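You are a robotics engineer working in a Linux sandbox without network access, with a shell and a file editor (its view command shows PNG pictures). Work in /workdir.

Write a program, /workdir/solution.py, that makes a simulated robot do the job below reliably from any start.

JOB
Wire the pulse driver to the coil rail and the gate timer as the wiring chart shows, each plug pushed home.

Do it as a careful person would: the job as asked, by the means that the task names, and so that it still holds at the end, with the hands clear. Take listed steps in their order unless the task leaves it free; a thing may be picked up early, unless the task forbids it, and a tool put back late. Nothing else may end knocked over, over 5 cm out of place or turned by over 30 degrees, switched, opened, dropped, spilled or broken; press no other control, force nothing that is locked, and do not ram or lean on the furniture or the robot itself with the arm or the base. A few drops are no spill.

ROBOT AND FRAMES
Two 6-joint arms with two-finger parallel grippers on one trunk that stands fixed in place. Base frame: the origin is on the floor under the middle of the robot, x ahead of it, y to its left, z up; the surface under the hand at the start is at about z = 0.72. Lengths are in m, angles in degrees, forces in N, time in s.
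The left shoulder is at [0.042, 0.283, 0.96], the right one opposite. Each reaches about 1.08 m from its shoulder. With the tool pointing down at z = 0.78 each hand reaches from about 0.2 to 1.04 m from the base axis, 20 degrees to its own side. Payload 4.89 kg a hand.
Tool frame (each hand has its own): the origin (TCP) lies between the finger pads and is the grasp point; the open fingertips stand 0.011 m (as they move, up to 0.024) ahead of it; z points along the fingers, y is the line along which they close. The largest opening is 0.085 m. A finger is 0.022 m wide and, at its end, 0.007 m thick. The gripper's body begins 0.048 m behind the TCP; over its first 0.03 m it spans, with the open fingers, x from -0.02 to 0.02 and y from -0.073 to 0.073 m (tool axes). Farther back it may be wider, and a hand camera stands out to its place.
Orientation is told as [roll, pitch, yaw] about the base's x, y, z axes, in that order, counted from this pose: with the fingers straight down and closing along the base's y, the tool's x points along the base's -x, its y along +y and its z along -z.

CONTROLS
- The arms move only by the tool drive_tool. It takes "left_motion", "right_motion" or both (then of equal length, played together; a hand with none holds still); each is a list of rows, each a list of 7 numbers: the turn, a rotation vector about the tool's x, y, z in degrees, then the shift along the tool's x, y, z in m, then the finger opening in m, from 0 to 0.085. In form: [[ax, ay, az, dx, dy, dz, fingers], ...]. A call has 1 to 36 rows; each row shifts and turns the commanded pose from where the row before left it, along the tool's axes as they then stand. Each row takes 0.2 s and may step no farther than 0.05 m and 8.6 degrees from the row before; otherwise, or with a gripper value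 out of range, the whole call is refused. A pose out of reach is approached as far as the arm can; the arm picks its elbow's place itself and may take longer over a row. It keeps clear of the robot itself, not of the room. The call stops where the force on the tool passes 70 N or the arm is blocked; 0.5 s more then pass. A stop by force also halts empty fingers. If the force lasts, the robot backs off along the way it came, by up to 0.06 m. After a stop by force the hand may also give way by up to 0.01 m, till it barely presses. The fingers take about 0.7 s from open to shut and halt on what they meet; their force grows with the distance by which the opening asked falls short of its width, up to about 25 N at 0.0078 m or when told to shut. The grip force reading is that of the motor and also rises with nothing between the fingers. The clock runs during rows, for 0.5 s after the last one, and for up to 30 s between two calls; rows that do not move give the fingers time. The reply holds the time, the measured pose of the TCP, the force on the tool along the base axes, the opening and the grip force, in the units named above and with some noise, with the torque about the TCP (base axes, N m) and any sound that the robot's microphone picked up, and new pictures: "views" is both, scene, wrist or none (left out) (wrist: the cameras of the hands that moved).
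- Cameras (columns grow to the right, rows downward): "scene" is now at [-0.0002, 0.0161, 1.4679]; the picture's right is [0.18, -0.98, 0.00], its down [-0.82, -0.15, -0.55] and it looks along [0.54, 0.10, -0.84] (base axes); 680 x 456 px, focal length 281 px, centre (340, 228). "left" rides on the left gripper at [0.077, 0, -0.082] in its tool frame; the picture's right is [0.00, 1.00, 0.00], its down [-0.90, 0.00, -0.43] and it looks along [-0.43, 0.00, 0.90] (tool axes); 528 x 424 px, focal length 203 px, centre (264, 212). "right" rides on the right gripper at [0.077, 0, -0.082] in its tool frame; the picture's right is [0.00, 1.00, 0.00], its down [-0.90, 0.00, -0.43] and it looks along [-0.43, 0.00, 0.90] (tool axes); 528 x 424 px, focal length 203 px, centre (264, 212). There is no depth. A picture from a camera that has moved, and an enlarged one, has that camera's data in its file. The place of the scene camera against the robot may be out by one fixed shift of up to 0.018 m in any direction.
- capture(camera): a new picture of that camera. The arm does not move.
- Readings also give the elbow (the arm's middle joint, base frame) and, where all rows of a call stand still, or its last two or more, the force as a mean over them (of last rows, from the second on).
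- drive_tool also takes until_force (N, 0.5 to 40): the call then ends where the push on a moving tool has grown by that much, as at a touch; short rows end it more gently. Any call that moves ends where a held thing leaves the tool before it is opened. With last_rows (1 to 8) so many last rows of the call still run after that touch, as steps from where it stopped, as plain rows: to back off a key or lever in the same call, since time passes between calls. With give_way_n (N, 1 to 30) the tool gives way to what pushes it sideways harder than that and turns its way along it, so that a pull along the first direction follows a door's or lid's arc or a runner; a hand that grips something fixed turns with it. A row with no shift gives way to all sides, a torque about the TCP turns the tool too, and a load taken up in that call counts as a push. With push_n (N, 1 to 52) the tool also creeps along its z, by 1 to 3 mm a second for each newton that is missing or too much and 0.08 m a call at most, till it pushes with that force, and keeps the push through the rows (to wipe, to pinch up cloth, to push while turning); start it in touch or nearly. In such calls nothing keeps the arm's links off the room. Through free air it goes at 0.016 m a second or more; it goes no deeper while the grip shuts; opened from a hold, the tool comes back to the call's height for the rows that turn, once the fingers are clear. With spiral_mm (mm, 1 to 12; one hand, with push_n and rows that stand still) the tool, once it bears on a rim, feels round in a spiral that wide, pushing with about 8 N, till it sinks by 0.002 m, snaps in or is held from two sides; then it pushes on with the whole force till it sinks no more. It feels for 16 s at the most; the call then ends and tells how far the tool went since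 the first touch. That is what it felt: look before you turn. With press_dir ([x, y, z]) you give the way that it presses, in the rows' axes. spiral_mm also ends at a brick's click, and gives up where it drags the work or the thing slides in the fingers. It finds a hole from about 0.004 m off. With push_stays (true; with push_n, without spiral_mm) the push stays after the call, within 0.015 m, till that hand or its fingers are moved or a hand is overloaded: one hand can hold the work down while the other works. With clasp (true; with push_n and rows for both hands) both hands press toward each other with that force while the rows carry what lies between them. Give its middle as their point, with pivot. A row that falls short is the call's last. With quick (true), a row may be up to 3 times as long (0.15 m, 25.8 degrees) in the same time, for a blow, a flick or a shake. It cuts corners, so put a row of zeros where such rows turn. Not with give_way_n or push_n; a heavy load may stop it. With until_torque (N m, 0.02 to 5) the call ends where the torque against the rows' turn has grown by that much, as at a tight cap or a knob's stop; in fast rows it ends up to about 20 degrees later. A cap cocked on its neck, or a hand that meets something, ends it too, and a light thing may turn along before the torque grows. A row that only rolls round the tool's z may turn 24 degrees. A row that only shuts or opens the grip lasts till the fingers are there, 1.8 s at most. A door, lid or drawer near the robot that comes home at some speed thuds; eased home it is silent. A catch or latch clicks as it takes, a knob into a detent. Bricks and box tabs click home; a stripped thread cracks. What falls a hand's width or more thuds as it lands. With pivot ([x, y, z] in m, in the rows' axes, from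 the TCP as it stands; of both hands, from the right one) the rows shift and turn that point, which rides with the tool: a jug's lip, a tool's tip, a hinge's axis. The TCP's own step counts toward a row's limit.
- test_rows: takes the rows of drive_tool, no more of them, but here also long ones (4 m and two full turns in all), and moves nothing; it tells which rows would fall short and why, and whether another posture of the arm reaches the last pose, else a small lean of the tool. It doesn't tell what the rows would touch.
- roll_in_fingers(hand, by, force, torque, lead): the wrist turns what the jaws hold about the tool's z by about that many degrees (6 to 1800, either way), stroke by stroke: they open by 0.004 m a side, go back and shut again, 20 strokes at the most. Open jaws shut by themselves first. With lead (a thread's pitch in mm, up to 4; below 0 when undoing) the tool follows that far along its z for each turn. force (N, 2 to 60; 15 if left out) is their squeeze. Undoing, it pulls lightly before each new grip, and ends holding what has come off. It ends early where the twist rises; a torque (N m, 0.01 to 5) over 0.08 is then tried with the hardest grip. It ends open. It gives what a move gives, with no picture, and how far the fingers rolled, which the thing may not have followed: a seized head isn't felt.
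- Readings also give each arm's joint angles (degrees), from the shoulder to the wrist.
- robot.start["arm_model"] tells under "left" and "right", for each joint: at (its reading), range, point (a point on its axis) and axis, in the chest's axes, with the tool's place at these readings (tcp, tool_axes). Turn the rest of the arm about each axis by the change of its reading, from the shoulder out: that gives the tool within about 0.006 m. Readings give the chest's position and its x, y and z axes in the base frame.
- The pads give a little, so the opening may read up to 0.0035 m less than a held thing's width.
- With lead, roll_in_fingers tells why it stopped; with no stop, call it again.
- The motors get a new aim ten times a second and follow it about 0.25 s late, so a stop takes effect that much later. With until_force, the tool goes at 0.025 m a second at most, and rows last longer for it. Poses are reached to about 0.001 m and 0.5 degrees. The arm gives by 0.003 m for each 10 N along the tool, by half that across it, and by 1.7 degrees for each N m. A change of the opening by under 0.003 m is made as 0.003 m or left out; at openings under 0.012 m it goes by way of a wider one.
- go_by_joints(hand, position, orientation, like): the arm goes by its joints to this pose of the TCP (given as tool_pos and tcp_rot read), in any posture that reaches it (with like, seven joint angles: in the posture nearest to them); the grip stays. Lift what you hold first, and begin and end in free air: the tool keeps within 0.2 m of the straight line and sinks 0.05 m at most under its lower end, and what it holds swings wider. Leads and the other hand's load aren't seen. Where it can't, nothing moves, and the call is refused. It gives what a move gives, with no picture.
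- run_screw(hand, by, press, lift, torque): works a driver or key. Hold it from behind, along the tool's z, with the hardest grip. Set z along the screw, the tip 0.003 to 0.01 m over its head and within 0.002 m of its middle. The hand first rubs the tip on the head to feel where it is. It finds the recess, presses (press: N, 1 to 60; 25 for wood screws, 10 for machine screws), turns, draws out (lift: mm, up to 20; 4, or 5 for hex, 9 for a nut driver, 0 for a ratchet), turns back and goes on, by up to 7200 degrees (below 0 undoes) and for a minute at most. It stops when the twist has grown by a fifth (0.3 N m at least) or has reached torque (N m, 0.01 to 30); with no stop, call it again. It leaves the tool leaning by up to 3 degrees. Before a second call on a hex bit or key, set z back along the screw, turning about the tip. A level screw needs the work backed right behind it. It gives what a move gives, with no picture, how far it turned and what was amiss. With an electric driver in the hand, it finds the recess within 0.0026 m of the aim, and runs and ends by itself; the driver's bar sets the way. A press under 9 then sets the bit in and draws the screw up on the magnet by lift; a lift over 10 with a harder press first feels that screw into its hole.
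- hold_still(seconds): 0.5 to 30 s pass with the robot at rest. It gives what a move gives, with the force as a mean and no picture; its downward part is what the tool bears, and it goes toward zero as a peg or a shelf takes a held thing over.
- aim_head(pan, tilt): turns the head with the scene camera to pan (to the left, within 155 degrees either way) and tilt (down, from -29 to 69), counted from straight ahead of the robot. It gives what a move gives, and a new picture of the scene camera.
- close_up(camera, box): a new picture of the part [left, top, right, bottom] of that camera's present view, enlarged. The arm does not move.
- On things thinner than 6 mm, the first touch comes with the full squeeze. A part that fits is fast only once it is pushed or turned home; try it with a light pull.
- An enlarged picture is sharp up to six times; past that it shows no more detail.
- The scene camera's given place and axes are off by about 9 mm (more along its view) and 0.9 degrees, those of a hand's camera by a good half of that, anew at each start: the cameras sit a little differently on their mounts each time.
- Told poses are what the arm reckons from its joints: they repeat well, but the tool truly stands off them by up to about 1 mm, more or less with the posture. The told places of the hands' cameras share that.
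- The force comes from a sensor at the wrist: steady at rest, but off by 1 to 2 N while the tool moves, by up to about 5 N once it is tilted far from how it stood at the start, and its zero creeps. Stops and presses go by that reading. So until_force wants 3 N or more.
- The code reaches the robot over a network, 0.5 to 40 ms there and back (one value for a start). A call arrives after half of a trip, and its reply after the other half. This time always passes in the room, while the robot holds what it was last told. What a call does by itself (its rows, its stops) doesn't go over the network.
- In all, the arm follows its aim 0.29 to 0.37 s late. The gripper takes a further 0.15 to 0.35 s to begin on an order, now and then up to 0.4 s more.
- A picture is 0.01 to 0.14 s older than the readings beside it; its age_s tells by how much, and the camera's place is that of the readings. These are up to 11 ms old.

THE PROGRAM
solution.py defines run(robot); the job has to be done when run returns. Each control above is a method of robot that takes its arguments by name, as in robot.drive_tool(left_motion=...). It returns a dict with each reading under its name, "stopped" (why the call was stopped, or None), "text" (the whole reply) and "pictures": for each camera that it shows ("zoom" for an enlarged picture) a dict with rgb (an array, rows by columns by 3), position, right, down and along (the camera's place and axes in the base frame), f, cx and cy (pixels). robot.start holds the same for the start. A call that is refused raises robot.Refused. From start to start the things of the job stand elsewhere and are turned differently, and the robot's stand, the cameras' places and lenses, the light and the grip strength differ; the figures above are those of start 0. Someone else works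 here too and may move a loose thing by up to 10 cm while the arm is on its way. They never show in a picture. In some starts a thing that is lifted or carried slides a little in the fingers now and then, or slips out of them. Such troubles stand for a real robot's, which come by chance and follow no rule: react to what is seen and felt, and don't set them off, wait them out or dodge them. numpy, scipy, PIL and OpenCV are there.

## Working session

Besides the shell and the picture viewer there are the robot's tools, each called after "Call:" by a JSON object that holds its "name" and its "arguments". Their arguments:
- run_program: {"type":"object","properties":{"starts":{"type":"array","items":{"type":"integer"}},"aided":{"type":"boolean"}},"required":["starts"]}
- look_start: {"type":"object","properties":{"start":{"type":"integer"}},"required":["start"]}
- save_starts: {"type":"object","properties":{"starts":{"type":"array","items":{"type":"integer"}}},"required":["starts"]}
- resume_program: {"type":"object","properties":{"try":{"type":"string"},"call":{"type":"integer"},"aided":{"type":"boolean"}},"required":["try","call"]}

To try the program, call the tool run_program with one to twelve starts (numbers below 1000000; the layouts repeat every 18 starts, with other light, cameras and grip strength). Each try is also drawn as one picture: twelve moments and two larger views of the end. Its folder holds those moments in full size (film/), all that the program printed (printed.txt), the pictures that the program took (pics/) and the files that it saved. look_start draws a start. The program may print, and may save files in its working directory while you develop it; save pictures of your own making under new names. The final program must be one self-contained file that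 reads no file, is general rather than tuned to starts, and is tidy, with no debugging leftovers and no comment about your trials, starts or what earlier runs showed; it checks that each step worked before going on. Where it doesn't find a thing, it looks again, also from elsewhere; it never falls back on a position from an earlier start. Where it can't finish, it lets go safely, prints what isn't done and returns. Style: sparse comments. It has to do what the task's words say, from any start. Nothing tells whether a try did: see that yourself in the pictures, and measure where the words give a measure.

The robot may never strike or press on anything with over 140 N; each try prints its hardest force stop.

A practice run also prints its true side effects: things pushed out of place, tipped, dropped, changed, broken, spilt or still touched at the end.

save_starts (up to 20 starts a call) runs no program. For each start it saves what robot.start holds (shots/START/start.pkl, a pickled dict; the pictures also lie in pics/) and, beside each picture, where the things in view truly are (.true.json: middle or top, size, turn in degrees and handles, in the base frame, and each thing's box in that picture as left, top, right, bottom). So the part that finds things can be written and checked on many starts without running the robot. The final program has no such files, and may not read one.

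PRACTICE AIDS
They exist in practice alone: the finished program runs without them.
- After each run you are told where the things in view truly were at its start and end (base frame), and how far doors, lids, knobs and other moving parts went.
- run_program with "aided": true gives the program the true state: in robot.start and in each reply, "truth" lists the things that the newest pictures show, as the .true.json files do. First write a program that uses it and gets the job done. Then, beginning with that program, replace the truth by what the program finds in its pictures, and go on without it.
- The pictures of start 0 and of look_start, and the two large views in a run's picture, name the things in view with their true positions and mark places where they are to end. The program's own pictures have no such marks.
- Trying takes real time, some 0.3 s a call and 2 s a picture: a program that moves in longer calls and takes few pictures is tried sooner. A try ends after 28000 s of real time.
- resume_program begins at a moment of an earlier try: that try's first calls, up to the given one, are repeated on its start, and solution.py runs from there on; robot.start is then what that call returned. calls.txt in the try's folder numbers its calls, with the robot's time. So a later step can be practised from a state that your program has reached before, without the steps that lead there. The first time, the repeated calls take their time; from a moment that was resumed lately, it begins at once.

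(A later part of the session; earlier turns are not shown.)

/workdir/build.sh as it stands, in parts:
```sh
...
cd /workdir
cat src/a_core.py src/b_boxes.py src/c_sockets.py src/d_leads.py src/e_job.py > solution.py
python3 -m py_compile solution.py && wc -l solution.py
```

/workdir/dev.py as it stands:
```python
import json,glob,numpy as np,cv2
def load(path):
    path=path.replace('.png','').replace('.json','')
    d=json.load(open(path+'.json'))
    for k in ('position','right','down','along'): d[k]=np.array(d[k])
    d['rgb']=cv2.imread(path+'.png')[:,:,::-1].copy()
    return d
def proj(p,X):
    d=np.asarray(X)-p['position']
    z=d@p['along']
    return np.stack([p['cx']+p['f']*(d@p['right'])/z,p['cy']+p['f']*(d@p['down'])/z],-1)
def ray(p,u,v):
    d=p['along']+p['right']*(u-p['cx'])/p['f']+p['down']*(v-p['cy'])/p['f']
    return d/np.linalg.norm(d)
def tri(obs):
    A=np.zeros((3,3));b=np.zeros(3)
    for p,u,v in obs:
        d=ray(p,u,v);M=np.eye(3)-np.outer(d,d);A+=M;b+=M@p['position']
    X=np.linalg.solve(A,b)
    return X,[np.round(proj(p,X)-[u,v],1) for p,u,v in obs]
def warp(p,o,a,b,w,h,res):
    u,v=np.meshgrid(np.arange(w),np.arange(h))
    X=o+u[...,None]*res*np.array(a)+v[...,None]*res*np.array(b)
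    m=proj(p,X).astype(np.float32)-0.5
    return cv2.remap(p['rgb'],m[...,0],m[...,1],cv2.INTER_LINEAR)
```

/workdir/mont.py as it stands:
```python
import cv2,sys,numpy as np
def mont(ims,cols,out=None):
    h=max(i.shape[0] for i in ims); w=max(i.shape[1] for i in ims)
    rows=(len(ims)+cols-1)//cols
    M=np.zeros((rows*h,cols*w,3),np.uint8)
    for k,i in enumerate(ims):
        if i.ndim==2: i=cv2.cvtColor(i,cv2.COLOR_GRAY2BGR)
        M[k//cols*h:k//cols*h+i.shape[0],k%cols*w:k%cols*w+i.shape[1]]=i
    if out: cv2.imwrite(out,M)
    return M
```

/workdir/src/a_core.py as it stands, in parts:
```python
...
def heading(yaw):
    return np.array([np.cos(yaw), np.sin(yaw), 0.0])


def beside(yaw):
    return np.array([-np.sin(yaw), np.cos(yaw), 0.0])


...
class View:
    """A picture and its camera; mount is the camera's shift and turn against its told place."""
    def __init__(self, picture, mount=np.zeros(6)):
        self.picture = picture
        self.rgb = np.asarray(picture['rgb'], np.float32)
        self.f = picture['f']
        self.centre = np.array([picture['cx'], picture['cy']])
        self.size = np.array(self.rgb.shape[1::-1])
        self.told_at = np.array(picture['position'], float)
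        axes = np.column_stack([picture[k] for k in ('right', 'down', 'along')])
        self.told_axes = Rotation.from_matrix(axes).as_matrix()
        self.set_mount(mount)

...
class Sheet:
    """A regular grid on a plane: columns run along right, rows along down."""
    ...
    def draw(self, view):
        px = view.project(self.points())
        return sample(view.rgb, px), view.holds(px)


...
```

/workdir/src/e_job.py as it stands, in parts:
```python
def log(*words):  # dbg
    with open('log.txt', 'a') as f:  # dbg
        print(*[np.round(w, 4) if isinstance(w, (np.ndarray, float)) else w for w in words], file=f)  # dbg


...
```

Call:
{"name": "run_program", "arguments": {"starts": [0,1,2,3]}}

```text
start 0: the program ran to its end; ended at 269 s after 186 calls; force stops 0; side effects: none; picture: runs/007_start0/film.png
truly, at the start (base frame, m): red lead middle [0.47, 0.03, 0.723]; red plug middle [0.574, 0.051, 0.726], turned -90.0 degrees; red plug middle [0.574, 0.009, 0.726], turned -90.0 degrees; yellow lead middle [0.428, 0.255, 0.723]; yellow plug middle [0.529, 0.289, 0.726], turned -83.0 degrees; yellow plug middle [0.534, 0.248, 0.726], turned -83.0 degrees; blue lead middle [0.462, -0.124, 0.723]; blue plug middle [0.569, -0.12, 0.726], turned -99.0 degrees; blue plug middle [0.562, -0.161, 0.726], turned -99.0 degrees; green lead middle [0.48, -0.197, 0.723]; green plug middle [0.587, -0.217, 0.726], turned -112.0 degrees; green plug middle [0.571, -0.255, 0.726], turned -112.0 degrees; orange lead middle [0.477, 0.117, 0.723]; orange plug middle [0.575, 0.162, 0.726], turned -76.0 degrees; orange plug middle [0.585, 0.122, 0.726], turned -76.0 degrees; black lead middle [0.442, -0.032, 0.723]
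truly, at the end (base frame, m): red lead middle [0.524, 0.167, 0.738]; red plug middle [0.621, 0.248, 0.754], turned -90.0 degrees; red plug middle [0.62, 0.088, 0.754], turned -90.0 degrees; yellow lead middle [0.512, 0.21, 0.732]; yellow plug middle [0.621, 0.212, 0.754], turned -90.0 degrees; yellow plug middle [0.599, 0.239, 0.726], turned -58.0 degrees; blue lead middle [0.528, -0.036, 0.736]; blue plug middle [0.615, -0.095, 0.726], turned -128.0 degrees; blue plug middle [0.62, 0.014, 0.754], turned -84.0 degrees; green lead middle [0.518, -0.19, 0.731]; green plug middle [0.613, -0.217, 0.726], turned -123.0 degrees; green plug middle [0.623, -0.189, 0.754], turned -90.0 degrees; orange lead middle [0.582, -0.091, 0.754]; orange plug middle [0.622, -0.071, 0.754], turned -92.0 degrees; orange plug middle [0.623, -0.224, 0.754], turned 87.0 degrees; black lead middle [0.499, -0.187, 0.731]
8 seated

start 1: the program ran to its end; ended at 252 s after 190 calls; force stops 0; side effects: none; picture: runs/007_start1/film.png
truly, at the start (base frame, m): red lead middle [0.479, 0.008, 0.723]; red plug middle [0.583, 0.032, 0.726], turned -88.0 degrees; red plug middle [0.584, -0.01, 0.726], turned -88.0 degrees; yellow lead middle [0.477, 0.13, 0.723]; yellow plug middle [0.55, 0.201, 0.726], turned -64.0 degrees; yellow plug middle [0.581, 0.167, 0.726], turned -58.0 degrees; blue lead middle [0.469, -0.188, 0.723]; blue plug middle [0.575, -0.201, 0.726], turned -108.0 degrees; blue plug middle [0.562, -0.241, 0.726], turned -108.0 degrees; green lead middle [0.469, -0.306, 0.723]; green plug middle [0.577, -0.296, 0.726], turned -96.0 degrees; green plug middle [0.573, -0.338, 0.726], turned -96.0 degrees; orange lead middle [0.43, 0.096, 0.725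]; orange plug middle [0.539, 0.108, 0.726], turned -92.0 degrees; orange plug middle [0.534, 0.072, 0.726], turned -92.0 degrees; black lead middle [0.429, -0.116, 0.723]
truly, at the end (base frame, m): red lead middle [0.48, -0.03, 0.723]; red plug middle [0.576, 0.008, 0.726], turned -78.0 degrees; red plug middle [0.581, -0.007, 0.726], turned -69.0 degrees; yellow lead middle [0.515, 0.153, 0.731]; yellow plug middle [0.621, 0.162, 0.754], turned -90.0 degrees; yellow plug middle [0.613, 0.163, 0.726], turned -69.0 degrees; blue lead middle [0.521, 0.073, 0.733]; blue plug middle [0.621, 0.126, 0.754], turned -90.0 degrees; blue plug middle [0.615, -0.011, 0.729], turned -123.0 degrees; green lead middle [0.518, -0.226, 0.731]; green plug middle [0.593, -0.296, 0.726], turned -140.0 degrees; green plug middle [0.622, -0.239, 0.754], turned -90.0 degrees; orange lead middle [0.522, -0.199, 0.739]; orange plug middle [0.62, -0.122, 0.754], turned -90.0 degrees; orange plug middle [0.622, -0.275, 0.754], turned -90.0 degrees; black lead middle [0.43, -0.115, 0.723]
4 seated

start 2: the program ran to its end; ended at 163 s after 151 calls; force stops 0; side effects: none; picture: runs/007_start2/film.png
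truly, at the start (base frame, m): red lead middle [0.334, 0.023, 0.723]; red plug middle [0.409, 0.098, 0.726], turned -56.0 degrees; red plug middle [0.432, 0.064, 0.726], turned -56.0 degrees; yellow lead middle [0.363, 0.292, 0.723]; yellow plug middle [0.458, 0.339, 0.726], turned -76.0 degrees; yellow plug middle [0.469, 0.298, 0.726], turned -76.0 degrees; blue lead middle [0.339, -0.144, 0.723]; blue plug middle [0.432, -0.092, 0.726], turned -72.0 degrees; blue plug middle [0.445, -0.132, 0.726], turned -72.0 degrees; green lead middle [0.274, -0.232, 0.723]; green plug middle [0.363, -0.169, 0.726], turned -66.0 degrees; green plug middle [0.38, -0.207, 0.726], turned -66.0 degrees; orange lead middle [0.314, 0.141, 0.723]; orange plug middle [0.402, 0.204, 0.726], turned -66.0 degrees; orange plug middle [0.419, 0.166, 0.726], turned -66.0 degrees; black lead middle [0.327, -0.059, 0.723]
truly, at the end (base frame, m): red lead middle [0.334, 0.022, 0.723]; red plug middle [0.409, 0.098, 0.726], turned -55.0 degrees; red plug middle [0.424, 0.073, 0.726], turned -48.0 degrees; yellow lead middle [0.363, 0.292, 0.723]; yellow plug middle [0.458, 0.339, 0.726], turned -76.0 degrees; yellow plug middle [0.469, 0.298, 0.726], turned -76.0 degrees; blue lead middle [0.37, 0.061, 0.737]; blue plug middle [0.471, 0.056, 0.727], turned -84.0 degrees; blue plug middle [0.473, 0.075, 0.726], turned -73.0 degrees; green lead middle [0.274, -0.232, 0.723]; green plug middle [0.363, -0.169, 0.726], turned -66.0 degrees; green plug middle [0.38, -0.207, 0.726], turned -66.0 degrees; orange lead middle [0.415, -0.026, 0.731]; orange plug middle [0.519, -0.022, 0.753], turned -89.0 degrees; orange plug middle [0.509, 0.018, 0.726], turned -59.0 degrees; black lead middle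 [0.329, -0.057, 0.723]
0 seated

start 3: the program ran to its end; ended at 178 s after 146 calls; force stops 10, the hardest at 102 N; side effects: none; picture: runs/007_start3/film.png
truly, at the start (base frame, m): red lead middle [0.464, -0.037, 0.723]; red plug middle [0.567, -0.009, 0.726], turned -86.0 degrees; red plug middle [0.57, -0.051, 0.726], turned -86.0 degrees; yellow lead middle [0.442, 0.193, 0.723]; yellow plug middle [0.548, 0.199, 0.726], turned -98.0 degrees; yellow plug middle [0.542, 0.158, 0.726], turned -98.0 degrees; blue lead middle [0.399, -0.137, 0.723]; blue plug middle [0.503, -0.16, 0.726], turned -114.0 degrees; blue plug middle [0.486, -0.198, 0.726], turned -114.0 degrees; green lead middle [0.399, -0.297, 0.723]; green plug middle [0.508, -0.303, 0.726], turned -104.0 degrees; green plug middle [0.497, -0.343, 0.726], turned -104.0 degrees; orange lead middle [0.435, 0.04, 0.723]; orange plug middle [0.516, 0.113, 0.726], turned -60.0 degrees; orange plug middle [0.537, 0.077, 0.726], turned -60.0 degrees; black lead middle [0.476, -0.182, 0.726]
truly, at the end (base frame, m): red lead middle [0.516, 0.053, 0.73]; red plug middle [0.595, -0.002, 0.726], turned -138.0 degrees; red plug middle [0.618, 0.038, 0.754], turned -90.0 degrees; yellow lead middle [0.442, 0.193, 0.723]; yellow plug middle [0.548, 0.199, 0.726], turned -98.0 degrees; yellow plug middle [0.542, 0.158, 0.726], turned -98.0 degrees; blue lead middle [0.399, -0.137, 0.723]; blue plug middle [0.503, -0.16, 0.726], turned -114.0 degrees; blue plug middle [0.486, -0.198, 0.726], turned -114.0 degrees; green lead middle [0.399, -0.297, 0.723]; green plug middle [0.508, -0.303, 0.726], turned -104.0 degrees; green plug middle [0.497, -0.343, 0.726], turned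 -104.0 degrees; orange lead middle [0.509, -0.131, 0.735]; orange plug middle [0.617, -0.122, 0.753], turned -89.0 degrees; orange plug middle [0.603, -0.099, 0.726], turned -62.0 degrees; black lead middle [0.476, -0.182, 0.726]
0 seated
```

```bash
cd /workdir; ls runs/007_start0 | head; grep -v '^    ' runs/007_start0/log.txt | cut -c1-230 | head -70
```

```text
calls.txt
film
film.png
log.txt
pics
printed.txt
solution.py
   1.9 sockets [1 1 1 1] 0.1075 | l [0.558, 0.1493, 0.8883] [0.3, -20.1, -1.2] [0.5, 0.5, 0.9] 0.0851 0.0 None
   4.4 sockets [2 2 2 2] 0.1974 | l [0.595, 0.1028, 0.8892] [0.1, -11.7, 32.0] [0.2, 0.1, 0.8] 0.0851 0.0 None
   7.3 sockets [3 3 3 3] 0.3218 | l [0.5763, 0.1672, 0.8723] [0.1, -22.1, -31.8] [0.2, 0.6, 0.2] 0.0851 0.1 None
boxes [ 0.632   0.2119  0.7538  0.0058  0.6335 -0.01    0.7536  0.0065  0.6348
 -0.2249  0.7538  0.0063] {'left': array([-0.00118185, -0.00474135,  0.00013465,  0.0015453 ,  0.00148166,
  12.4 chart ['red', 'yellow', 'blue', 'red', 'yellow', 'blue', 'green', 'orange', 'black', 'green', 'orange', 'black'] | l [0.6023, -0.0102, 1.0773] [-0.3, -37.8, 0.6] [0.7, 1.0, 1.1] 0.0851 0.1 None
  16.8 take orange IN 2 [0.571 0.161 0.726] 14.0 0.9851 1.4778 | l [0.6463, 0.1819, 0.87] [-0.2, 0.0, 14.0] [-0.1, 0.1, 0.2] 0.0237 0.0 None
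  21.8 table | l [0.572, 0.1607, 0.7433] [-0.1, 0.0, 14.0] [0.1, 0.1, 1.3] 0.0237 0.1 stopped in row 12 (left hand): the force on the tool changed by as much as was asked; the commanded pose now lies on the row's line, as far alon
  24.0 shut | l [0.5707, 0.1614, 0.7443] [0.4, -0.1, 14.0] [0.4, 0.1, 0.4] 0.0125 24.7 None
  27.3 ready [ 0.5977 -0.0722  0.7719] 0.0142 0.0183 | l [0.5964, -0.0723, 0.7714] [0.1, 0.0, 0.3] [-0.1, 0.3, 0.7] 0.0125 24.6 None
  30.2 pushed [-1.7067 -0.6302 -0.1246] | l [0.618, -0.0727, 0.7718] [0.1, -0.1, 0.0] [-3.5, 1.7, 1.5] 0.0125 25.1 stopped in row 12 (left hand): the force on the tool changed by as much as was asked; the commanded pose now lies o
  31.4 open | l [0.618, -0.0716, 0.772] [0.1, 0.0, 0.5] [0.0, 0.2, 0.1] 0.0221 0.0 None
  41.1 take orange GATE 2 [0.583  0.1001 0.726 ] 44.0 0.9902 0.0 | r [0.6351, 0.1565, 0.8707] [0.1, 0.0, 43.8] [0.2, -0.1, -0.1] 0.0243 0.0 None
  46.2 table | r [0.582, 0.1004, 0.7441] [0.1, 0.0, 44.3] [-0.4, -0.2, 1.2] 0.0243 0.0 stopped in row 13 (right hand): the force on the tool changed by as much as was asked; the commanded pose now lies on the row's line, as far al
  48.4 shut | r [0.5829, 0.0996, 0.7451] [0.1, 0.0, 43.8] [-0.2, 0.0, 0.2] 0.012 24.6 None
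  52.3 ready [ 0.5984 -0.2251  0.7729] 0.0144 0.0191 | r [0.5979, -0.2248, 0.7732] [0.2, -0.1, 0.4] [0.4, -0.8, 0.1] 0.012 25.2 None
  55.3 pushed [ 0.4188 -0.0285 -0.0385] | r [0.6208, -0.225, 0.7729] [0.1, 0.3, 0.1] [-0.1, -0.3, -0.6] 0.012 24.9 stopped in row 12 (right hand): the force on the tool changed by as much as was asked; the commanded pose now lies 
  56.5 open | r [0.6209, -0.2246, 0.7732] [0.0, 0.2, 0.0] [-3.9, 1.1, 1.4] 0.0216 0.0 None
  66.0 take red COIL 1 [0.5726 0.0498 0.726 ] 4.0 0.9795 11.6201 | l [0.6514, 0.0578, 0.8684] [0.1, 0.1, 4.3] [0.2, 0.0, 0.3] 0.0248 0.0 None
  69.6 down | l [0.5732, 0.0506, 0.7448] [0.1, 0.0, 4.3] [0.3, 0.3, 1.0] 0.0248 0.1 None
  71.8 shut | l [0.5733, 0.0506, 0.7449] [0.1, 0.0, 3.8] [0.3, 0.1, 0.6] 0.0125 24.5 None
  74.9 ready [0.5965 0.2477 0.7727] 0.0132 0.0189 | l [0.5964, 0.2481, 0.7725] [0.1, 0.0, 0.4] [0.0, 0.0, 0.6] 0.0125 24.8 None
  78.0 pushed [ 2.5694 -0.5731 -0.6022] | l [0.6211, 0.2473, 0.7721] [0.1, 0.7, 0.2] [1.2, -0.5, -2.3] 0.0125 24.9 stopped in row 13 (left hand): the force on the tool changed by as much as was asked; the commanded pose now lies o
  79.3 open | l [0.6209, 0.2483, 0.772] [0.2, 0.2, 0.2] [-0.1, -0.1, 0.2] 0.0221 0.1 None
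  84.9 take red OUT 1 [0.554  0.0693 0.726 ] -53.0 0.9861 0.0 | l [0.5997, 0.0099, 0.8703] [0.5, -0.5, -53.0] [0.0, -0.2, 0.7] 0.0248 0.0 None
  88.3 down | l [0.5541, 0.0694, 0.745] [0.1, -0.3, -53.0] [0.3, -0.3, 0.5] 0.0248 0.1 None
  90.5 shut | l [0.5541, 0.0695, 0.745] [0.1, -0.3, -53.0] [0.2, -0.2, 0.6] 0.0125 25.0 None
  93.8 ready [0.5967 0.0878 0.7726] 0.0142 0.019 | l [0.5966, 0.0879, 0.7721] [0.2, 0.1, 0.3] [-0.5, 0.4, 0.6] 0.0125 24.8 None
  96.6 pushed [-0.5145 -0.6272  0.2754] | l [0.6182, 0.0873, 0.7729] [0.2, 0.0, 0.3] [0.6, 0.3, -0.7] 0.0125 25.1 stopped in row 11 (left hand): the force on the tool changed by as much as was asked; the commanded pose now lies on
  97.6 open | l [0.6182, 0.0882, 0.7727] [0.2, 0.1, 0.3] [-0.3, 0.0, 0.4] 0.0221 0.1 None
 102.5 take blue OUT 3 [ 0.5601 -0.1627  0.726 ] -9.0 0.9124 13.2631 | l [0.6394, -0.1725, 0.8696] [-0.2, 0.0, -7.9] [0.3, 0.2, 0.3] 0.0253 0.0 None
 106.1 down | l [0.5607, -0.1625, 0.7451] [0.2, 0.1, -8.9] [0.0, 0.2, 0.6] 0.0253 0.1 None
 108.4 shut | l [0.5605, -0.1622, 0.7449] [-0.3, 0.0, -8.9] [0.4, -0.1, 0.9] 0.0125 24.3 None
 111.4 ready [0.5976 0.0158 0.7725] 0.0137 0.0189 | l [0.598, 0.0157, 0.7724] [-0.1, 0.0, 0.5] [0.8, -4.3, 0.6] 0.0125 25.0 None
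 114.2 pushed [-1.1265 -0.7316 -0.2246] | l [0.6185, 0.0152, 0.7723] [-0.1, -0.5, 0.1] [-0.9, -1.9, -0.1] 0.0125 24.7 stopped in row 11 (left hand): the force on the tool changed by as much as was asked; the commanded pose now lie
 115.4 open | l [0.6182, 0.0167, 0.7723] [-0.2, -0.1, 0.1] [-1.2, 0.7, 0.8] 0.0221 0.2 None
 120.6 take yellow COIL 2 [0.5269 0.2882 0.726 ] 7.0 0.9871 11.0293 | l [0.6014, 0.3003, 0.87] [0.2, 0.4, 7.1] [-0.2, 0.0, 0.1] 0.0248 0.0 None
 124.0 down | l [0.5264, 0.2883, 0.7447] [-0.1, 0.0, 7.1] [0.4, 0.1, 0.8] 0.0248 0.0 None
 126.1 shut | l [0.5263, 0.2883, 0.745] [-0.1, 0.0, 7.1] [0.3, -0.3, 1.2] 0.0125 24.8 None
 128.5 ready [0.5954 0.2117 0.7728] 0.0146 0.019 | l [0.5951, 0.2112, 0.7728] [-0.1, 0.1, 0.3] [-0.1, -0.1, 0.3] 0.0125 25.0 None
 131.7 pushed [ 1.8949 -0.4661 -0.5022] | l [0.6193, 0.2114, 0.7723] [0.0, 0.8, 0.2] [-0.8, 0.2, -0.5] 0.0125 24.7 stopped in row 13 (left hand): the force on the tool changed by as much as was asked; the commanded pose now lies o
 132.9 open | l [0.6193, 0.211, 0.7735] [0.1, 0.3, 0.2] [-0.1, 0.2, 0.5] 0.0221 0.1 None
 141.6 take green GATE 1 [ 0.5684 -0.2557  0.726 ] -22.0 0.9769 5.4995 | r [0.6413, -0.2838, 0.8697] [-0.4, 0.0, -21.7] [-0.2, 0.3, 0.4] 0.0248 0.1 None
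 145.2 down | r [0.5684, -0.2561, 0.7443] [-0.1, -0.1, -21.7] [0.0, 0.3, 0.7] 0.0248 0.1 None
 147.5 shut | r [0.5685, -0.2559, 0.7453] [-0.1, -0.1, -22.2] [0.3, -0.1, 0.1] 0.0125 25.1 None
 149.9 ready [ 0.5987 -0.1891  0.7731] 0.0139 0.0193 | r [0.599, -0.1893, 0.7732] [0.2, 0.0, 0.4] [0.3, 0.0, 0.6] 0.0125 24.6 None
 152.6 pushed [ 0.1715 -0.0314 -0.6385] | r [0.6209, -0.189, 0.7725] [0.2, 0.1, 0.4] [-1.0, -0.1, -0.5] 0.0125 25.1 stopped in row 11 (right hand): the force on the tool changed by as much as was asked; the commanded pose now lies
 153.8 open | r [0.6208, -0.1891, 0.7733] [0.2, 0.1, 0.4] [-0.1, 0.4, 0.2] 0.0221 0.0 None
 158.6 take black GATE 3 [ 0.5435 -0.0651  0.726 ] -7.0 0.8066 25.5429 | r [0.6203, -0.0647, 0.8703] [-0.1, 0.1, -1.9] [0.2, 0.3, -0.2] 0.0248 0.0 None
 162.5 down | r [0.5436, -0.0653, 0.7474] [0.0, -0.2, -6.9] [-1.1, -0.4, 0.9] 0.0248 0.0 stopped in row 5 (right hand): the force on the tool changed by as much as was asked; the commanded pose now lies on the row's line, as far a
 164.7 shut | r [0.5444, -0.0636, 0.7471] [0.4, -0.1, -6.8] [-0.2, 3.7, 7.2] 0.0125 24.3 None
 167.8 ready [ 0.5997 -0.2611  0.7749] 0.0133 0.0211 | r [0.5987, -0.2617, 0.7742] [-0.3, 0.1, 0.3] [-0.2, 0.4, 0.2] 0.0125 24.8 None
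 170.8 pushed [-0.6264 -0.0363 -0.9385] | r [0.6211, -0.261, 0.774] [-0.2, 0.2, 0.0] [-1.8, -0.1, -1.7] 0.0125 25.2 stopped in row 12 (right hand): the force on the tool changed by as much as was asked; the commanded pose now lies
 172.0 open | r [0.621, -0.2609, 0.773] [-0.2, 0.2, 0.1] [-1.5, -0.5, -0.2] 0.0221 0.2 None
 181.2 take blue COIL 3 [ 0.5344 -0.0299  0.726 ] -137.0 0.7175 142.4449 | l [0.5668, 0.033, 0.8687] [-0.3, -0.5, 69.3] [0.2, 0.4, 0.1] 0.0248 0.0 None
 184.0 TROUBLE the left hand did not arrive (None) | l [0.5516, 0.0033, 0.8395] [-0.1, 0.4, 147.1] [0.2, 0.0, 0.6] 0.0248 0.1 None
 185.4 open | l [0.5516, 0.0033, 0.8395] [-0.1, 0.4, 147.1] [0.2, -0.2, 0.7] 0.0221 0.0 None
 193.3 take blue COIL 3 [ 0.5346 -0.0293  0.726 ] -138.0 0.719 139.3111 | l [0.564, 0.0334, 0.8698] [0.3, 0.1, 68.9] [0.1, -0.4, 0.4] 0.0248 0.1 None
 196.3 TROUBLE the left hand did not arrive (None) | l [0.5497, 0.0035, 0.841] [0.1, -0.2, 147.2] [0.2, -0.2, 0.5] 0.0248 0.0 None
 197.7 open | l [0.5497, 0.0036, 0.841] [0.5, 0.2, 147.2] [0.3, -0.3, 0.4] 0.0221 0.0 None
 205.6 take blue COIL 3 [ 0.5348 -0.0294  0.726 ] -138.0 0.7141 139.4349 | l [0.5635, 0.0331, 0.8696] [0.0, 0.3, 69.0] [0.0, -0.1, 0.4] 0.0248 0.1 None
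 208.6 TROUBLE the left hand did not arrive (None) | l [0.5504, 0.0025, 0.8401] [0.6, 0.2, 147.1] [0.2, 0.0, 0.8] 0.0248 0.1 None
 210.0 open | l [0.5503, 0.0025, 0.8401] [0.6, 0.2, 147.1] [0.0, -0.3, 0.6] 0.0221 0.1 None
 216.8 TROUBLE the blue plug is not where it was | l [0.603, -0.044, 0.87] [0.2, 0.1, -8.0] [-0.3, -0.1, 0.7] 0.0248 0.0 None
 218.3 open | l [0.6026, -0.0442, 0.87] [0.2, 0.1, -8.0] [-0.1, -0.1, 0.5] 0.0221 0.1 None
 223.2 take blue COIL 3 [ 0.5347 -0.0292  0.726 ] -138.0 0.7135 140.7654 | l [0.564, 0.0337, 0.8702] [0.2, 0.1, 69.3] [0.5, -0.3, 0.7] 0.0248 0.1 None
 226.1 TROUBLE the left hand did not arrive (None) | l [0.5498, 0.0034, 0.8406] [0.3, 0.1, 147.0] [0.4, -0.4, 0.5] 0.0248 0.1 None
 227.6 open | l [0.5498, 0.0033, 0.8406] [0.3, 0.1, 147.0] [0.3, -0.3, 0.9] 0.0221 0.0 None
 235.4 take blue COIL 3 [ 0.5349 -0.0293  0.726 ] -138.0 0.7184 143.0307 | l [0.5634, 0.0335, 0.8703] [0.1, -0.1, 68.8] [0.6, -0.3, 0.5] 0.0248 0.0 None
 238.4 TROUBLE the left hand did not arrive (None) | l [0.55, 0.0029, 0.8403] [0.1, -0.1, 146.9] [0.0, -0.4, 0.2] 0.0248 0.0 None
```

```bash
cd /workdir; cat > ov.py <<'E'
import sys,glob,re,json
from dev import load
from mont import mont
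exec(open('src/a_core.py').read())
def overviews(d,step=0.0015):
    t=open(d+'/log.txt').read()
    b=np.array([float(x) for x in re.search(r'boxes \[(.*?)\]',t,re.S).group(1).split()]).reshape(3,4)
    fs=[f for f in sorted(glob.glob(d+'/pics/*zoom.json')) if 1.07<json.load(open(f))['position'][2]<1.11 and json.load(open(f))['along'][2]<-0.85]
    sh=Sheet(np.array([b[1,0]-0.135,b[1,1],0.726]),-beside(0),-heading(0),0.72,0.31,step)
    ims=[]
    for f,g in zip(fs[::2],fs[1::2]):
        a,sa=sh.draw(View(load(f[:-5])));c,sc=sh.draw(View(load(g[:-5])))
        half=np.zeros(sh.shape,bool);half[:,:sh.shape[1]//2]=True
        im=np.where(half[...,None],a,c)[:,:,::-1].astype(np.uint8).copy()
        cv2.putText(im,d.split('start')[-1]+':'+f.split('/')[-1][:3],(3,im.shape[0]-5),0,0.5,(255,255,255),1)
        ims.append(im)
    return ims
if __name__=='__main__':
    ims=[]
    for a in sys.argv[1:]:
        p=a.split(':'); o=overviews('runs/'+p[0])
        if len(p)>1: o=o[int(p[1] or 0):int(p[2]) if p[2] else None]
        ims+=o
    mont(ims,4,'v/a.png')
E
python3 ov.py 007_start0:0:12 007_start1:0:12
```

```text
(no output)
```

View /workdir/v/a.png

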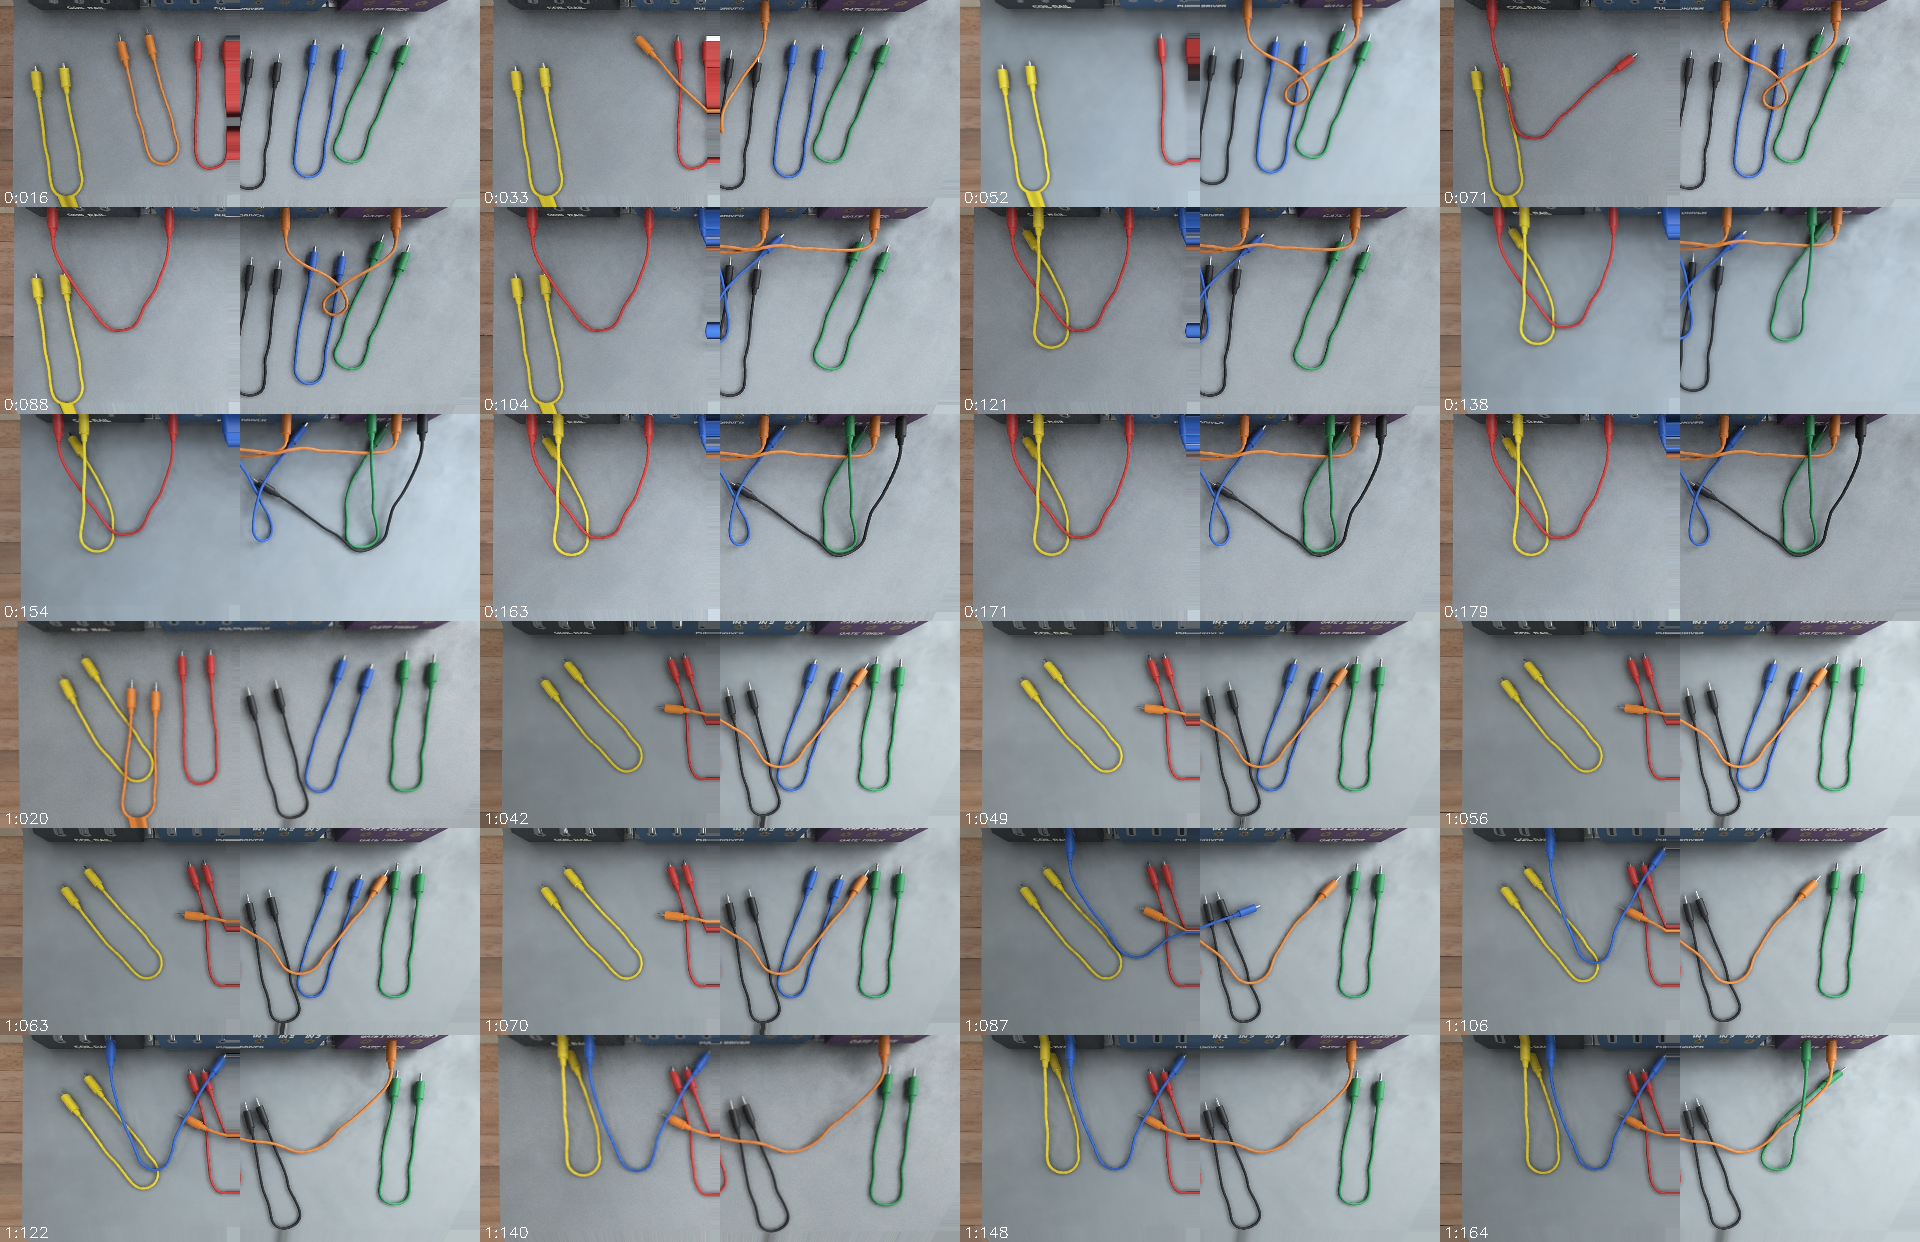

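```bash
cd /workdir; for s in 1 2 3; do echo == $s; grep -E 'boxes|take|pushed|TROUBLE' runs/007_start$s/log.txt | cut -c1-150 | head -22; done
```

```text
== 1
boxes [ 6.356e-01  1.621e-01  7.536e-01 -7.000e-04  6.353e-01 -6.000e-02
  24.2 take orange GATE 2 [0.5322 0.072  0.726 ] -2.0 0.9868 7.8597 | r [0.609, 0.0688, 0.8684] [-0.3, 0.0, -2.1] [0.2, -0.1, -0.1] 0.0239 0.0 None
  37.5 pushed [-11.9735  -0.0826  -1.0149] | r [0.6086, -0.2751, 0.7717] [0.1, 0.6, 0.0] [0.4, 0.3, -0.8] 0.012 23.5 stopped in row 7 (right hand): th
  37.5 TROUBLE the plug did not go into GATE 2 | r [0.6086, -0.2751, 0.7717] [0.1, 0.6, 0.0] [0.4, 0.3, -0.8] 0.012 23.5 stopped in row 7 (right hand)
  48.6 TROUBLE the orange plug is not where it was | r [0.5483, 0.0814, 0.8708] [0.2, -0.1, 68.6] [0.4, 0.1, 0.1] 0.0252 0.1 None
  56.3 TROUBLE the orange plug is not where it was | r [0.5478, 0.0823, 0.8701] [0.2, -0.1, 68.6] [0.7, 0.3, 0.3] 0.0252 0.1 None
  63.9 TROUBLE the orange plug is not where it was | r [0.5476, 0.0824, 0.8698] [0.1, 0.3, 68.8] [-0.3, -0.1, 0.0] 0.0252 0.0 None
  71.5 TROUBLE the orange plug is not where it was | r [0.5488, 0.0827, 0.8693] [0.2, 0.0, 68.4] [0.0, -0.2, -0.1] 0.0252 0.0 None
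  78.6 take blue COIL 3 [ 0.5756 -0.2012  0.726 ] -19.0 0.9803 14.9409 | r [0.6491, -0.2283, 0.8706] [-0.2, 0.2, -18.9] [0.4, 0.8, 0.3] 0.0252 0.0 Non
  91.7 pushed [ 0.6495  0.1205 -0.1328] | r [0.6221, 0.1262, 0.7721] [-0.2, 0.5, 0.1] [0.3, 0.3, -1.0] 0.0125 23.6 stopped in row 12 (right hand): the
  98.8 take blue OUT 3 [ 0.5292 -0.133   0.726 ] -69.0 0.991 0.0 | r [0.5555, -0.2072, 0.869] [0.2, -0.1, -69.0] [0.5, 0.5, 0.2] 0.0247 0.0 None
 111.4 pushed [-3.8396  0.1795  0.6767] | r [0.6175, -0.0338, 0.7731] [0.1, 0.3, -0.2] [-1.9, -0.2, 1.5] 0.012 23.7 stopped in row 11 (right hand): th
 111.4 TROUBLE the plug did not go into OUT 3 | r [0.6175, -0.0338, 0.7731] [0.1, 0.3, -0.2] [-1.9, -0.2, 1.5] 0.012 23.7 stopped in row 11 (right han
 119.4 take orange GATE 2 [ 0.5622 -0.2586  0.726 ] -43.0 0.9901 0.0 | r [0.6197, -0.314, 0.8698] [-0.1, -0.1, -43.1] [0.4, -0.1, -0.7] 0.0247 0.1 Non
 131.5 pushed [-1.2612  0.4193  0.0851] | r [0.6203, -0.2746, 0.7723] [-0.1, 0.0, 0.1] [0.5, 0.3, -1.4] 0.0125 24.3 stopped in row 11 (right hand): th
 141.7 take yellow COIL 2 [0.5515 0.2014 0.726 ] 37.0 0.9885 0.0 | l [0.6131, 0.2492, 0.8692] [0.3, -0.1, 37.0] [0.6, -0.2, -0.3] 0.0239 0.0 None
 155.3 pushed [ 0.9656 -0.4796  0.0672] | l [0.6223, 0.1616, 0.773] [-0.1, 0.8, -0.2] [-0.8, -3.3, -1.7] 0.0125 23.9 stopped in row 13 (left hand): th
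 165.9 TROUBLE the black plug is not where it was | r [0.4152, -0.2228, 0.8692] [0.0, -0.2, -68.9] [0.1, -0.2, 0.0] 0.0247 0.0 None
 173.3 take green GATE 1 [ 0.5712 -0.3375  0.726 ] -6.0 0.9818 0.3738 | r [0.6474, -0.3489, 0.8701] [-0.1, -0.1, -7.1] [-0.3, 0.5, -0.4] 0.0247 0.1 No
 184.6 pushed [-0.4353  0.4175  0.1851] | r [0.6202, -0.2386, 0.7727] [0.3, 0.1, 0.1] [-1.5, 0.8, -0.3] 0.0125 23.8 stopped in row 12 (right hand): th
 191.7 take orange IN 2 [0.5204 0.0077 0.726 ] 63.0 0.8969 0.5392 | r [0.5561, 0.078, 0.8694] [0.0, 0.0, 63.0] [0.1, 0.3, 0.0] 0.0247 0.1 None
 203.5 pushed [-15.0013   0.7799  -2.2233] | r [0.6065, -0.1212, 0.7731] [-0.2, 0.9, 0.2] [-0.8, 0.2, -0.7] 0.012 23.6 stopped in row 7 (right hand): 
== 2
boxes [ 0.5335  0.2628  0.7537  0.007   0.5349  0.0408  0.7538  0.0067  0.5364
  19.3 take orange IN 2 [0.3999 0.2032 0.726 ] 25.0 0.9891 0.0 | l [0.4685, 0.2371, 0.8694] [-0.1, -0.1, 25.1] [-0.2, 0.3, 0.0] 0.0244 0.0 None
  32.6 pushed [-2.9696 -0.312  -0.5702] | l [0.5183, -0.0216, 0.7719] [0.1, 0.1, 0.0] [-3.6, 0.0, 0.7] 0.0125 30.7 stopped in row 11 (left hand): the 
  32.6 TROUBLE the plug did not go into IN 2 | l [0.5183, -0.0216, 0.7719] [0.1, 0.1, 0.0] [-3.6, 0.0, 0.7] 0.0125 30.7 stopped in row 11 (left hand):
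  40.1 take orange IN 2 [0.4324 0.1532 0.726 ] 58.0 0.9889 0.0 | l [0.4718, 0.2197, 0.8695] [-0.5, 0.0, 58.3] [-0.4, 0.2, 0.2] 0.0248 0.1 None
  49.2 TROUBLE the left hand did not arrive (None) | l [0.4974, -0.0227, 0.7802] [-0.3, -0.3, 0.2] [-9.8, 2.1, 20.3] 0.0119 30.7 None
  56.4 take blue OUT 3 [ 0.4451 -0.1319  0.726 ] 18.0 0.9884 0.0 | l [0.5192, -0.1082, 0.8687] [-0.1, 0.0, 18.2] [-0.4, 0.1, 0.1] 0.0248 0.1 None
  67.9 pushed [-2.698  -0.6135 -0.0702] | l [0.5185, 0.0661, 0.7726] [0.0, -0.3, 0.3] [-1.9, 1.0, -0.7] 0.0125 31.1 stopped in row 11 (left hand): the
  67.9 TROUBLE the plug did not go into OUT 3 | l [0.5185, 0.0661, 0.7726] [0.0, -0.3, 0.3] [-1.9, 1.0, -0.7] 0.0125 31.1 stopped in row 11 (left hand
  75.6 take blue OUT 3 [ 0.4562 -0.0844  0.726 ] -35.0 0.9797 0.0 | l [0.5231, -0.129, 0.8693] [0.3, -0.1, -34.9] [0.2, 0.4, 0.6] 0.0248 0.1 None
  86.2 pushed [-13.0764  -0.4127   2.0298] | l [0.508, 0.0663, 0.7746] [-0.2, 0.1, 0.2] [-2.8, 1.7, 5.5] 0.0119 31.1 stopped in row 7 (left hand): the
  86.2 TROUBLE the plug did not go into OUT 3 | l [0.508, 0.0663, 0.7746] [-0.2, 0.1, 0.2] [-2.8, 1.7, 5.5] 0.0119 31.1 stopped in row 7 (left hand): 
  95.4 TROUBLE the red plug is not where it was | l [0.4708, 0.142, 0.8697] [-0.2, -0.1, 34.9] [-0.4, 0.0, 0.6] 0.0248 0.0 None
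 101.3 TROUBLE the red plug is not where it was | l [0.4711, 0.1426, 0.8703] [0.0, -0.1, 35.0] [-0.5, -0.3, 0.2] 0.0248 0.0 None
 107.1 TROUBLE the red plug is not where it was | l [0.472, 0.1427, 0.8704] [-0.1, 0.0, 35.1] [-0.2, 0.2, 0.4] 0.0248 0.0 None
 113.1 TROUBLE the red plug is not where it was | l [0.4719, 0.1422, 0.8692] [-0.2, 0.0, 35.0] [-0.4, -0.1, 0.4] 0.0248 0.1 None
 119.0 TROUBLE the red plug is not where it was | l [0.4722, 0.1421, 0.8696] [-0.2, 0.0, 35.1] [-0.6, -0.2, 0.8] 0.0248 0.0 None
 124.8 TROUBLE the red plug is not where it was | l [0.472, 0.1423, 0.8693] [0.1, -0.2, 34.9] [-0.3, 0.3, 0.8] 0.0248 0.1 None
 130.7 TROUBLE the red plug is not where it was | l [0.472, 0.1427, 0.8704] [-0.1, 0.0, 35.1] [-0.4, -0.1, 0.4] 0.0248 0.2 None
 136.5 TROUBLE the red plug is not where it was | l [0.4712, 0.1417, 0.8703] [-0.2, 0.1, 35.2] [-0.9, 0.1, 0.2] 0.0248 0.0 None
 142.4 TROUBLE the red plug is not where it was | l [0.472, 0.1425, 0.8696] [0.1, -0.1, 35.0] [-0.3, -0.2, 0.5] 0.0248 0.2 None
 148.2 TROUBLE the red plug is not where it was | l [0.4721, 0.1428, 0.87] [-0.1, -0.1, 35.1] [-0.7, 0.0, 0.6] 0.0248 0.0 None
== 3
boxes [ 0.6332  0.163   0.7536  0.0082  0.635  -0.0589  0.7537  0.0082  0.6365
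  21.1 take orange IN 2 [0.5156 0.112  0.726 ] 31.0 0.988 0.649 | r [0.5773, 0.1527, 0.8678] [-0.1, 0.1, 31.0] [0.1, -0.2, -0.2] 0.0238 0.1 None
  34.1 pushed [-1.5384e+00 -1.0429e+00 -1.5000e-03] | r [0.62, -0.1221, 0.7729] [-0.2, -0.1, 0.3] [-3.8, -2.0, 2.3] 0.0122 21.2 stopped in row 11 (rig
  34.1 TROUBLE the plug did not go into IN 2 | r [0.62, -0.1221, 0.7729] [-0.2, -0.1, 0.3] [-3.8, -2.0, 2.3] 0.0122 21.2 stopped in row 11 (right hand
  42.2 take orange IN 2 [0.5376 0.0455 0.726 ] 64.0 0.9881 0.0 | r [0.5707, 0.1167, 0.87] [-0.2, -0.4, 65.1] [-0.3, -0.2, 0.1] 0.0248 0.0 None
  51.6 TROUBLE the right hand did not arrive (None) | r [0.5993, -0.1202, 0.7796] [0.0, -0.2, 0.3] [-7.5, 1.4, 18.4] 0.0119 21.7 None
  59.0 take red OUT 1 [ 0.5707 -0.0511  0.726 ] 4.0 0.9821 3.7335 | r [0.6492, -0.0557, 0.8684] [-0.1, 0.0, -1.9] [-0.2, 0.3, 0.0] 0.0252 0.0 None
  70.0 pushed [-0.3383 -0.9384 -0.5015] | r [0.62, 0.038, 0.7719] [-0.2, -0.1, 0.1] [-0.5, 0.2, -2.0] 0.0119 21.8 stopped in row 11 (right hand): the 
  70.0 TROUBLE the plug did not go into OUT 1 | r [0.62, 0.038, 0.7719] [-0.2, -0.1, 0.1] [-0.5, 0.2, -2.0] 0.0119 21.8 stopped in row 11 (right hand)
  77.0 take red OUT 1 [0.6124 0.0363 0.726 ] 0.0 0.7001 0.1835 | r [0.6893, 0.0474, 0.8708] [-0.2, 0.0, 1.0] [0.0, 0.1, 0.1] 0.0248 0.1 None
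  78.6 TROUBLE the right hand did not arrive (stopped in row 5 (right hand): the force on the tool passed its limit at 70 N (the readings are from aft
  84.4 TROUBLE the red plug is not where it was | r [0.6894, 0.0482, 0.8691] [0.0, 0.1, 1.8] [0.0, -0.3, 0.4] 0.0223 0.1 None
  89.8 take red OUT 1 [0.6121 0.0361 0.726 ] 1.0 0.7027 0.0 | r [0.6891, 0.0482, 0.8695] [-0.3, 0.0, 2.0] [-0.2, -0.1, 0.1] 0.0223 0.1 None
  91.5 TROUBLE the right hand did not arrive (stopped in row 6 (right hand): the force on the tool passed its limit at 102 N (the readings are from af
 105.6 TROUBLE the red plug is not where it was | l [0.6894, 0.0513, 0.868] [0.3, 0.1, 3.2] [-0.6, -0.2, 0.3] 0.0245 0.0 None
 111.8 take red OUT 1 [ 0.5926 -0.0024  0.726 ] -48.0 0.9711 19.2027 | l [0.646, -0.0576, 0.8688] [0.0, 0.1, -46.7] [0.3, -0.3, 0.2] 0.0245 0.1 None
 113.5 TROUBLE the left hand did not arrive (stopped in row 5 (left hand): the force on the tool passed its limit at 70 N (the readings are from after
 120.1 take red OUT 1 [ 0.5925 -0.0023  0.726 ] -48.0 0.9713 19.5864 | l [0.6464, -0.0581, 0.8691] [0.0, 0.1, -46.7] [-0.4, 0.2, -0.1] 0.0241 0.0 None
 121.7 TROUBLE the left hand did not arrive (stopped in row 5 (left hand): the force on the tool passed its limit at 70 N (the readings are from after
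 128.4 take red OUT 1 [ 0.5926 -0.0026  0.726 ] -48.0 0.9732 21.3695 | l [0.6455, -0.0577, 0.8695] [-0.3, 0.4, -47.2] [0.7, -0.1, -0.2] 0.0241 0.0 Non
 130.1 TROUBLE the left hand did not arrive (stopped in row 5 (left hand): the force on the tool passed its limit at 70 N (the readings are from after
 134.3 TROUBLE the left hand did not arrive (None) | l [0.5689, -0.0383, 1.0159] [-0.3, 0.8, 0.4] [0.8, 0.2, 0.1] 0.0241 0.1 None
```

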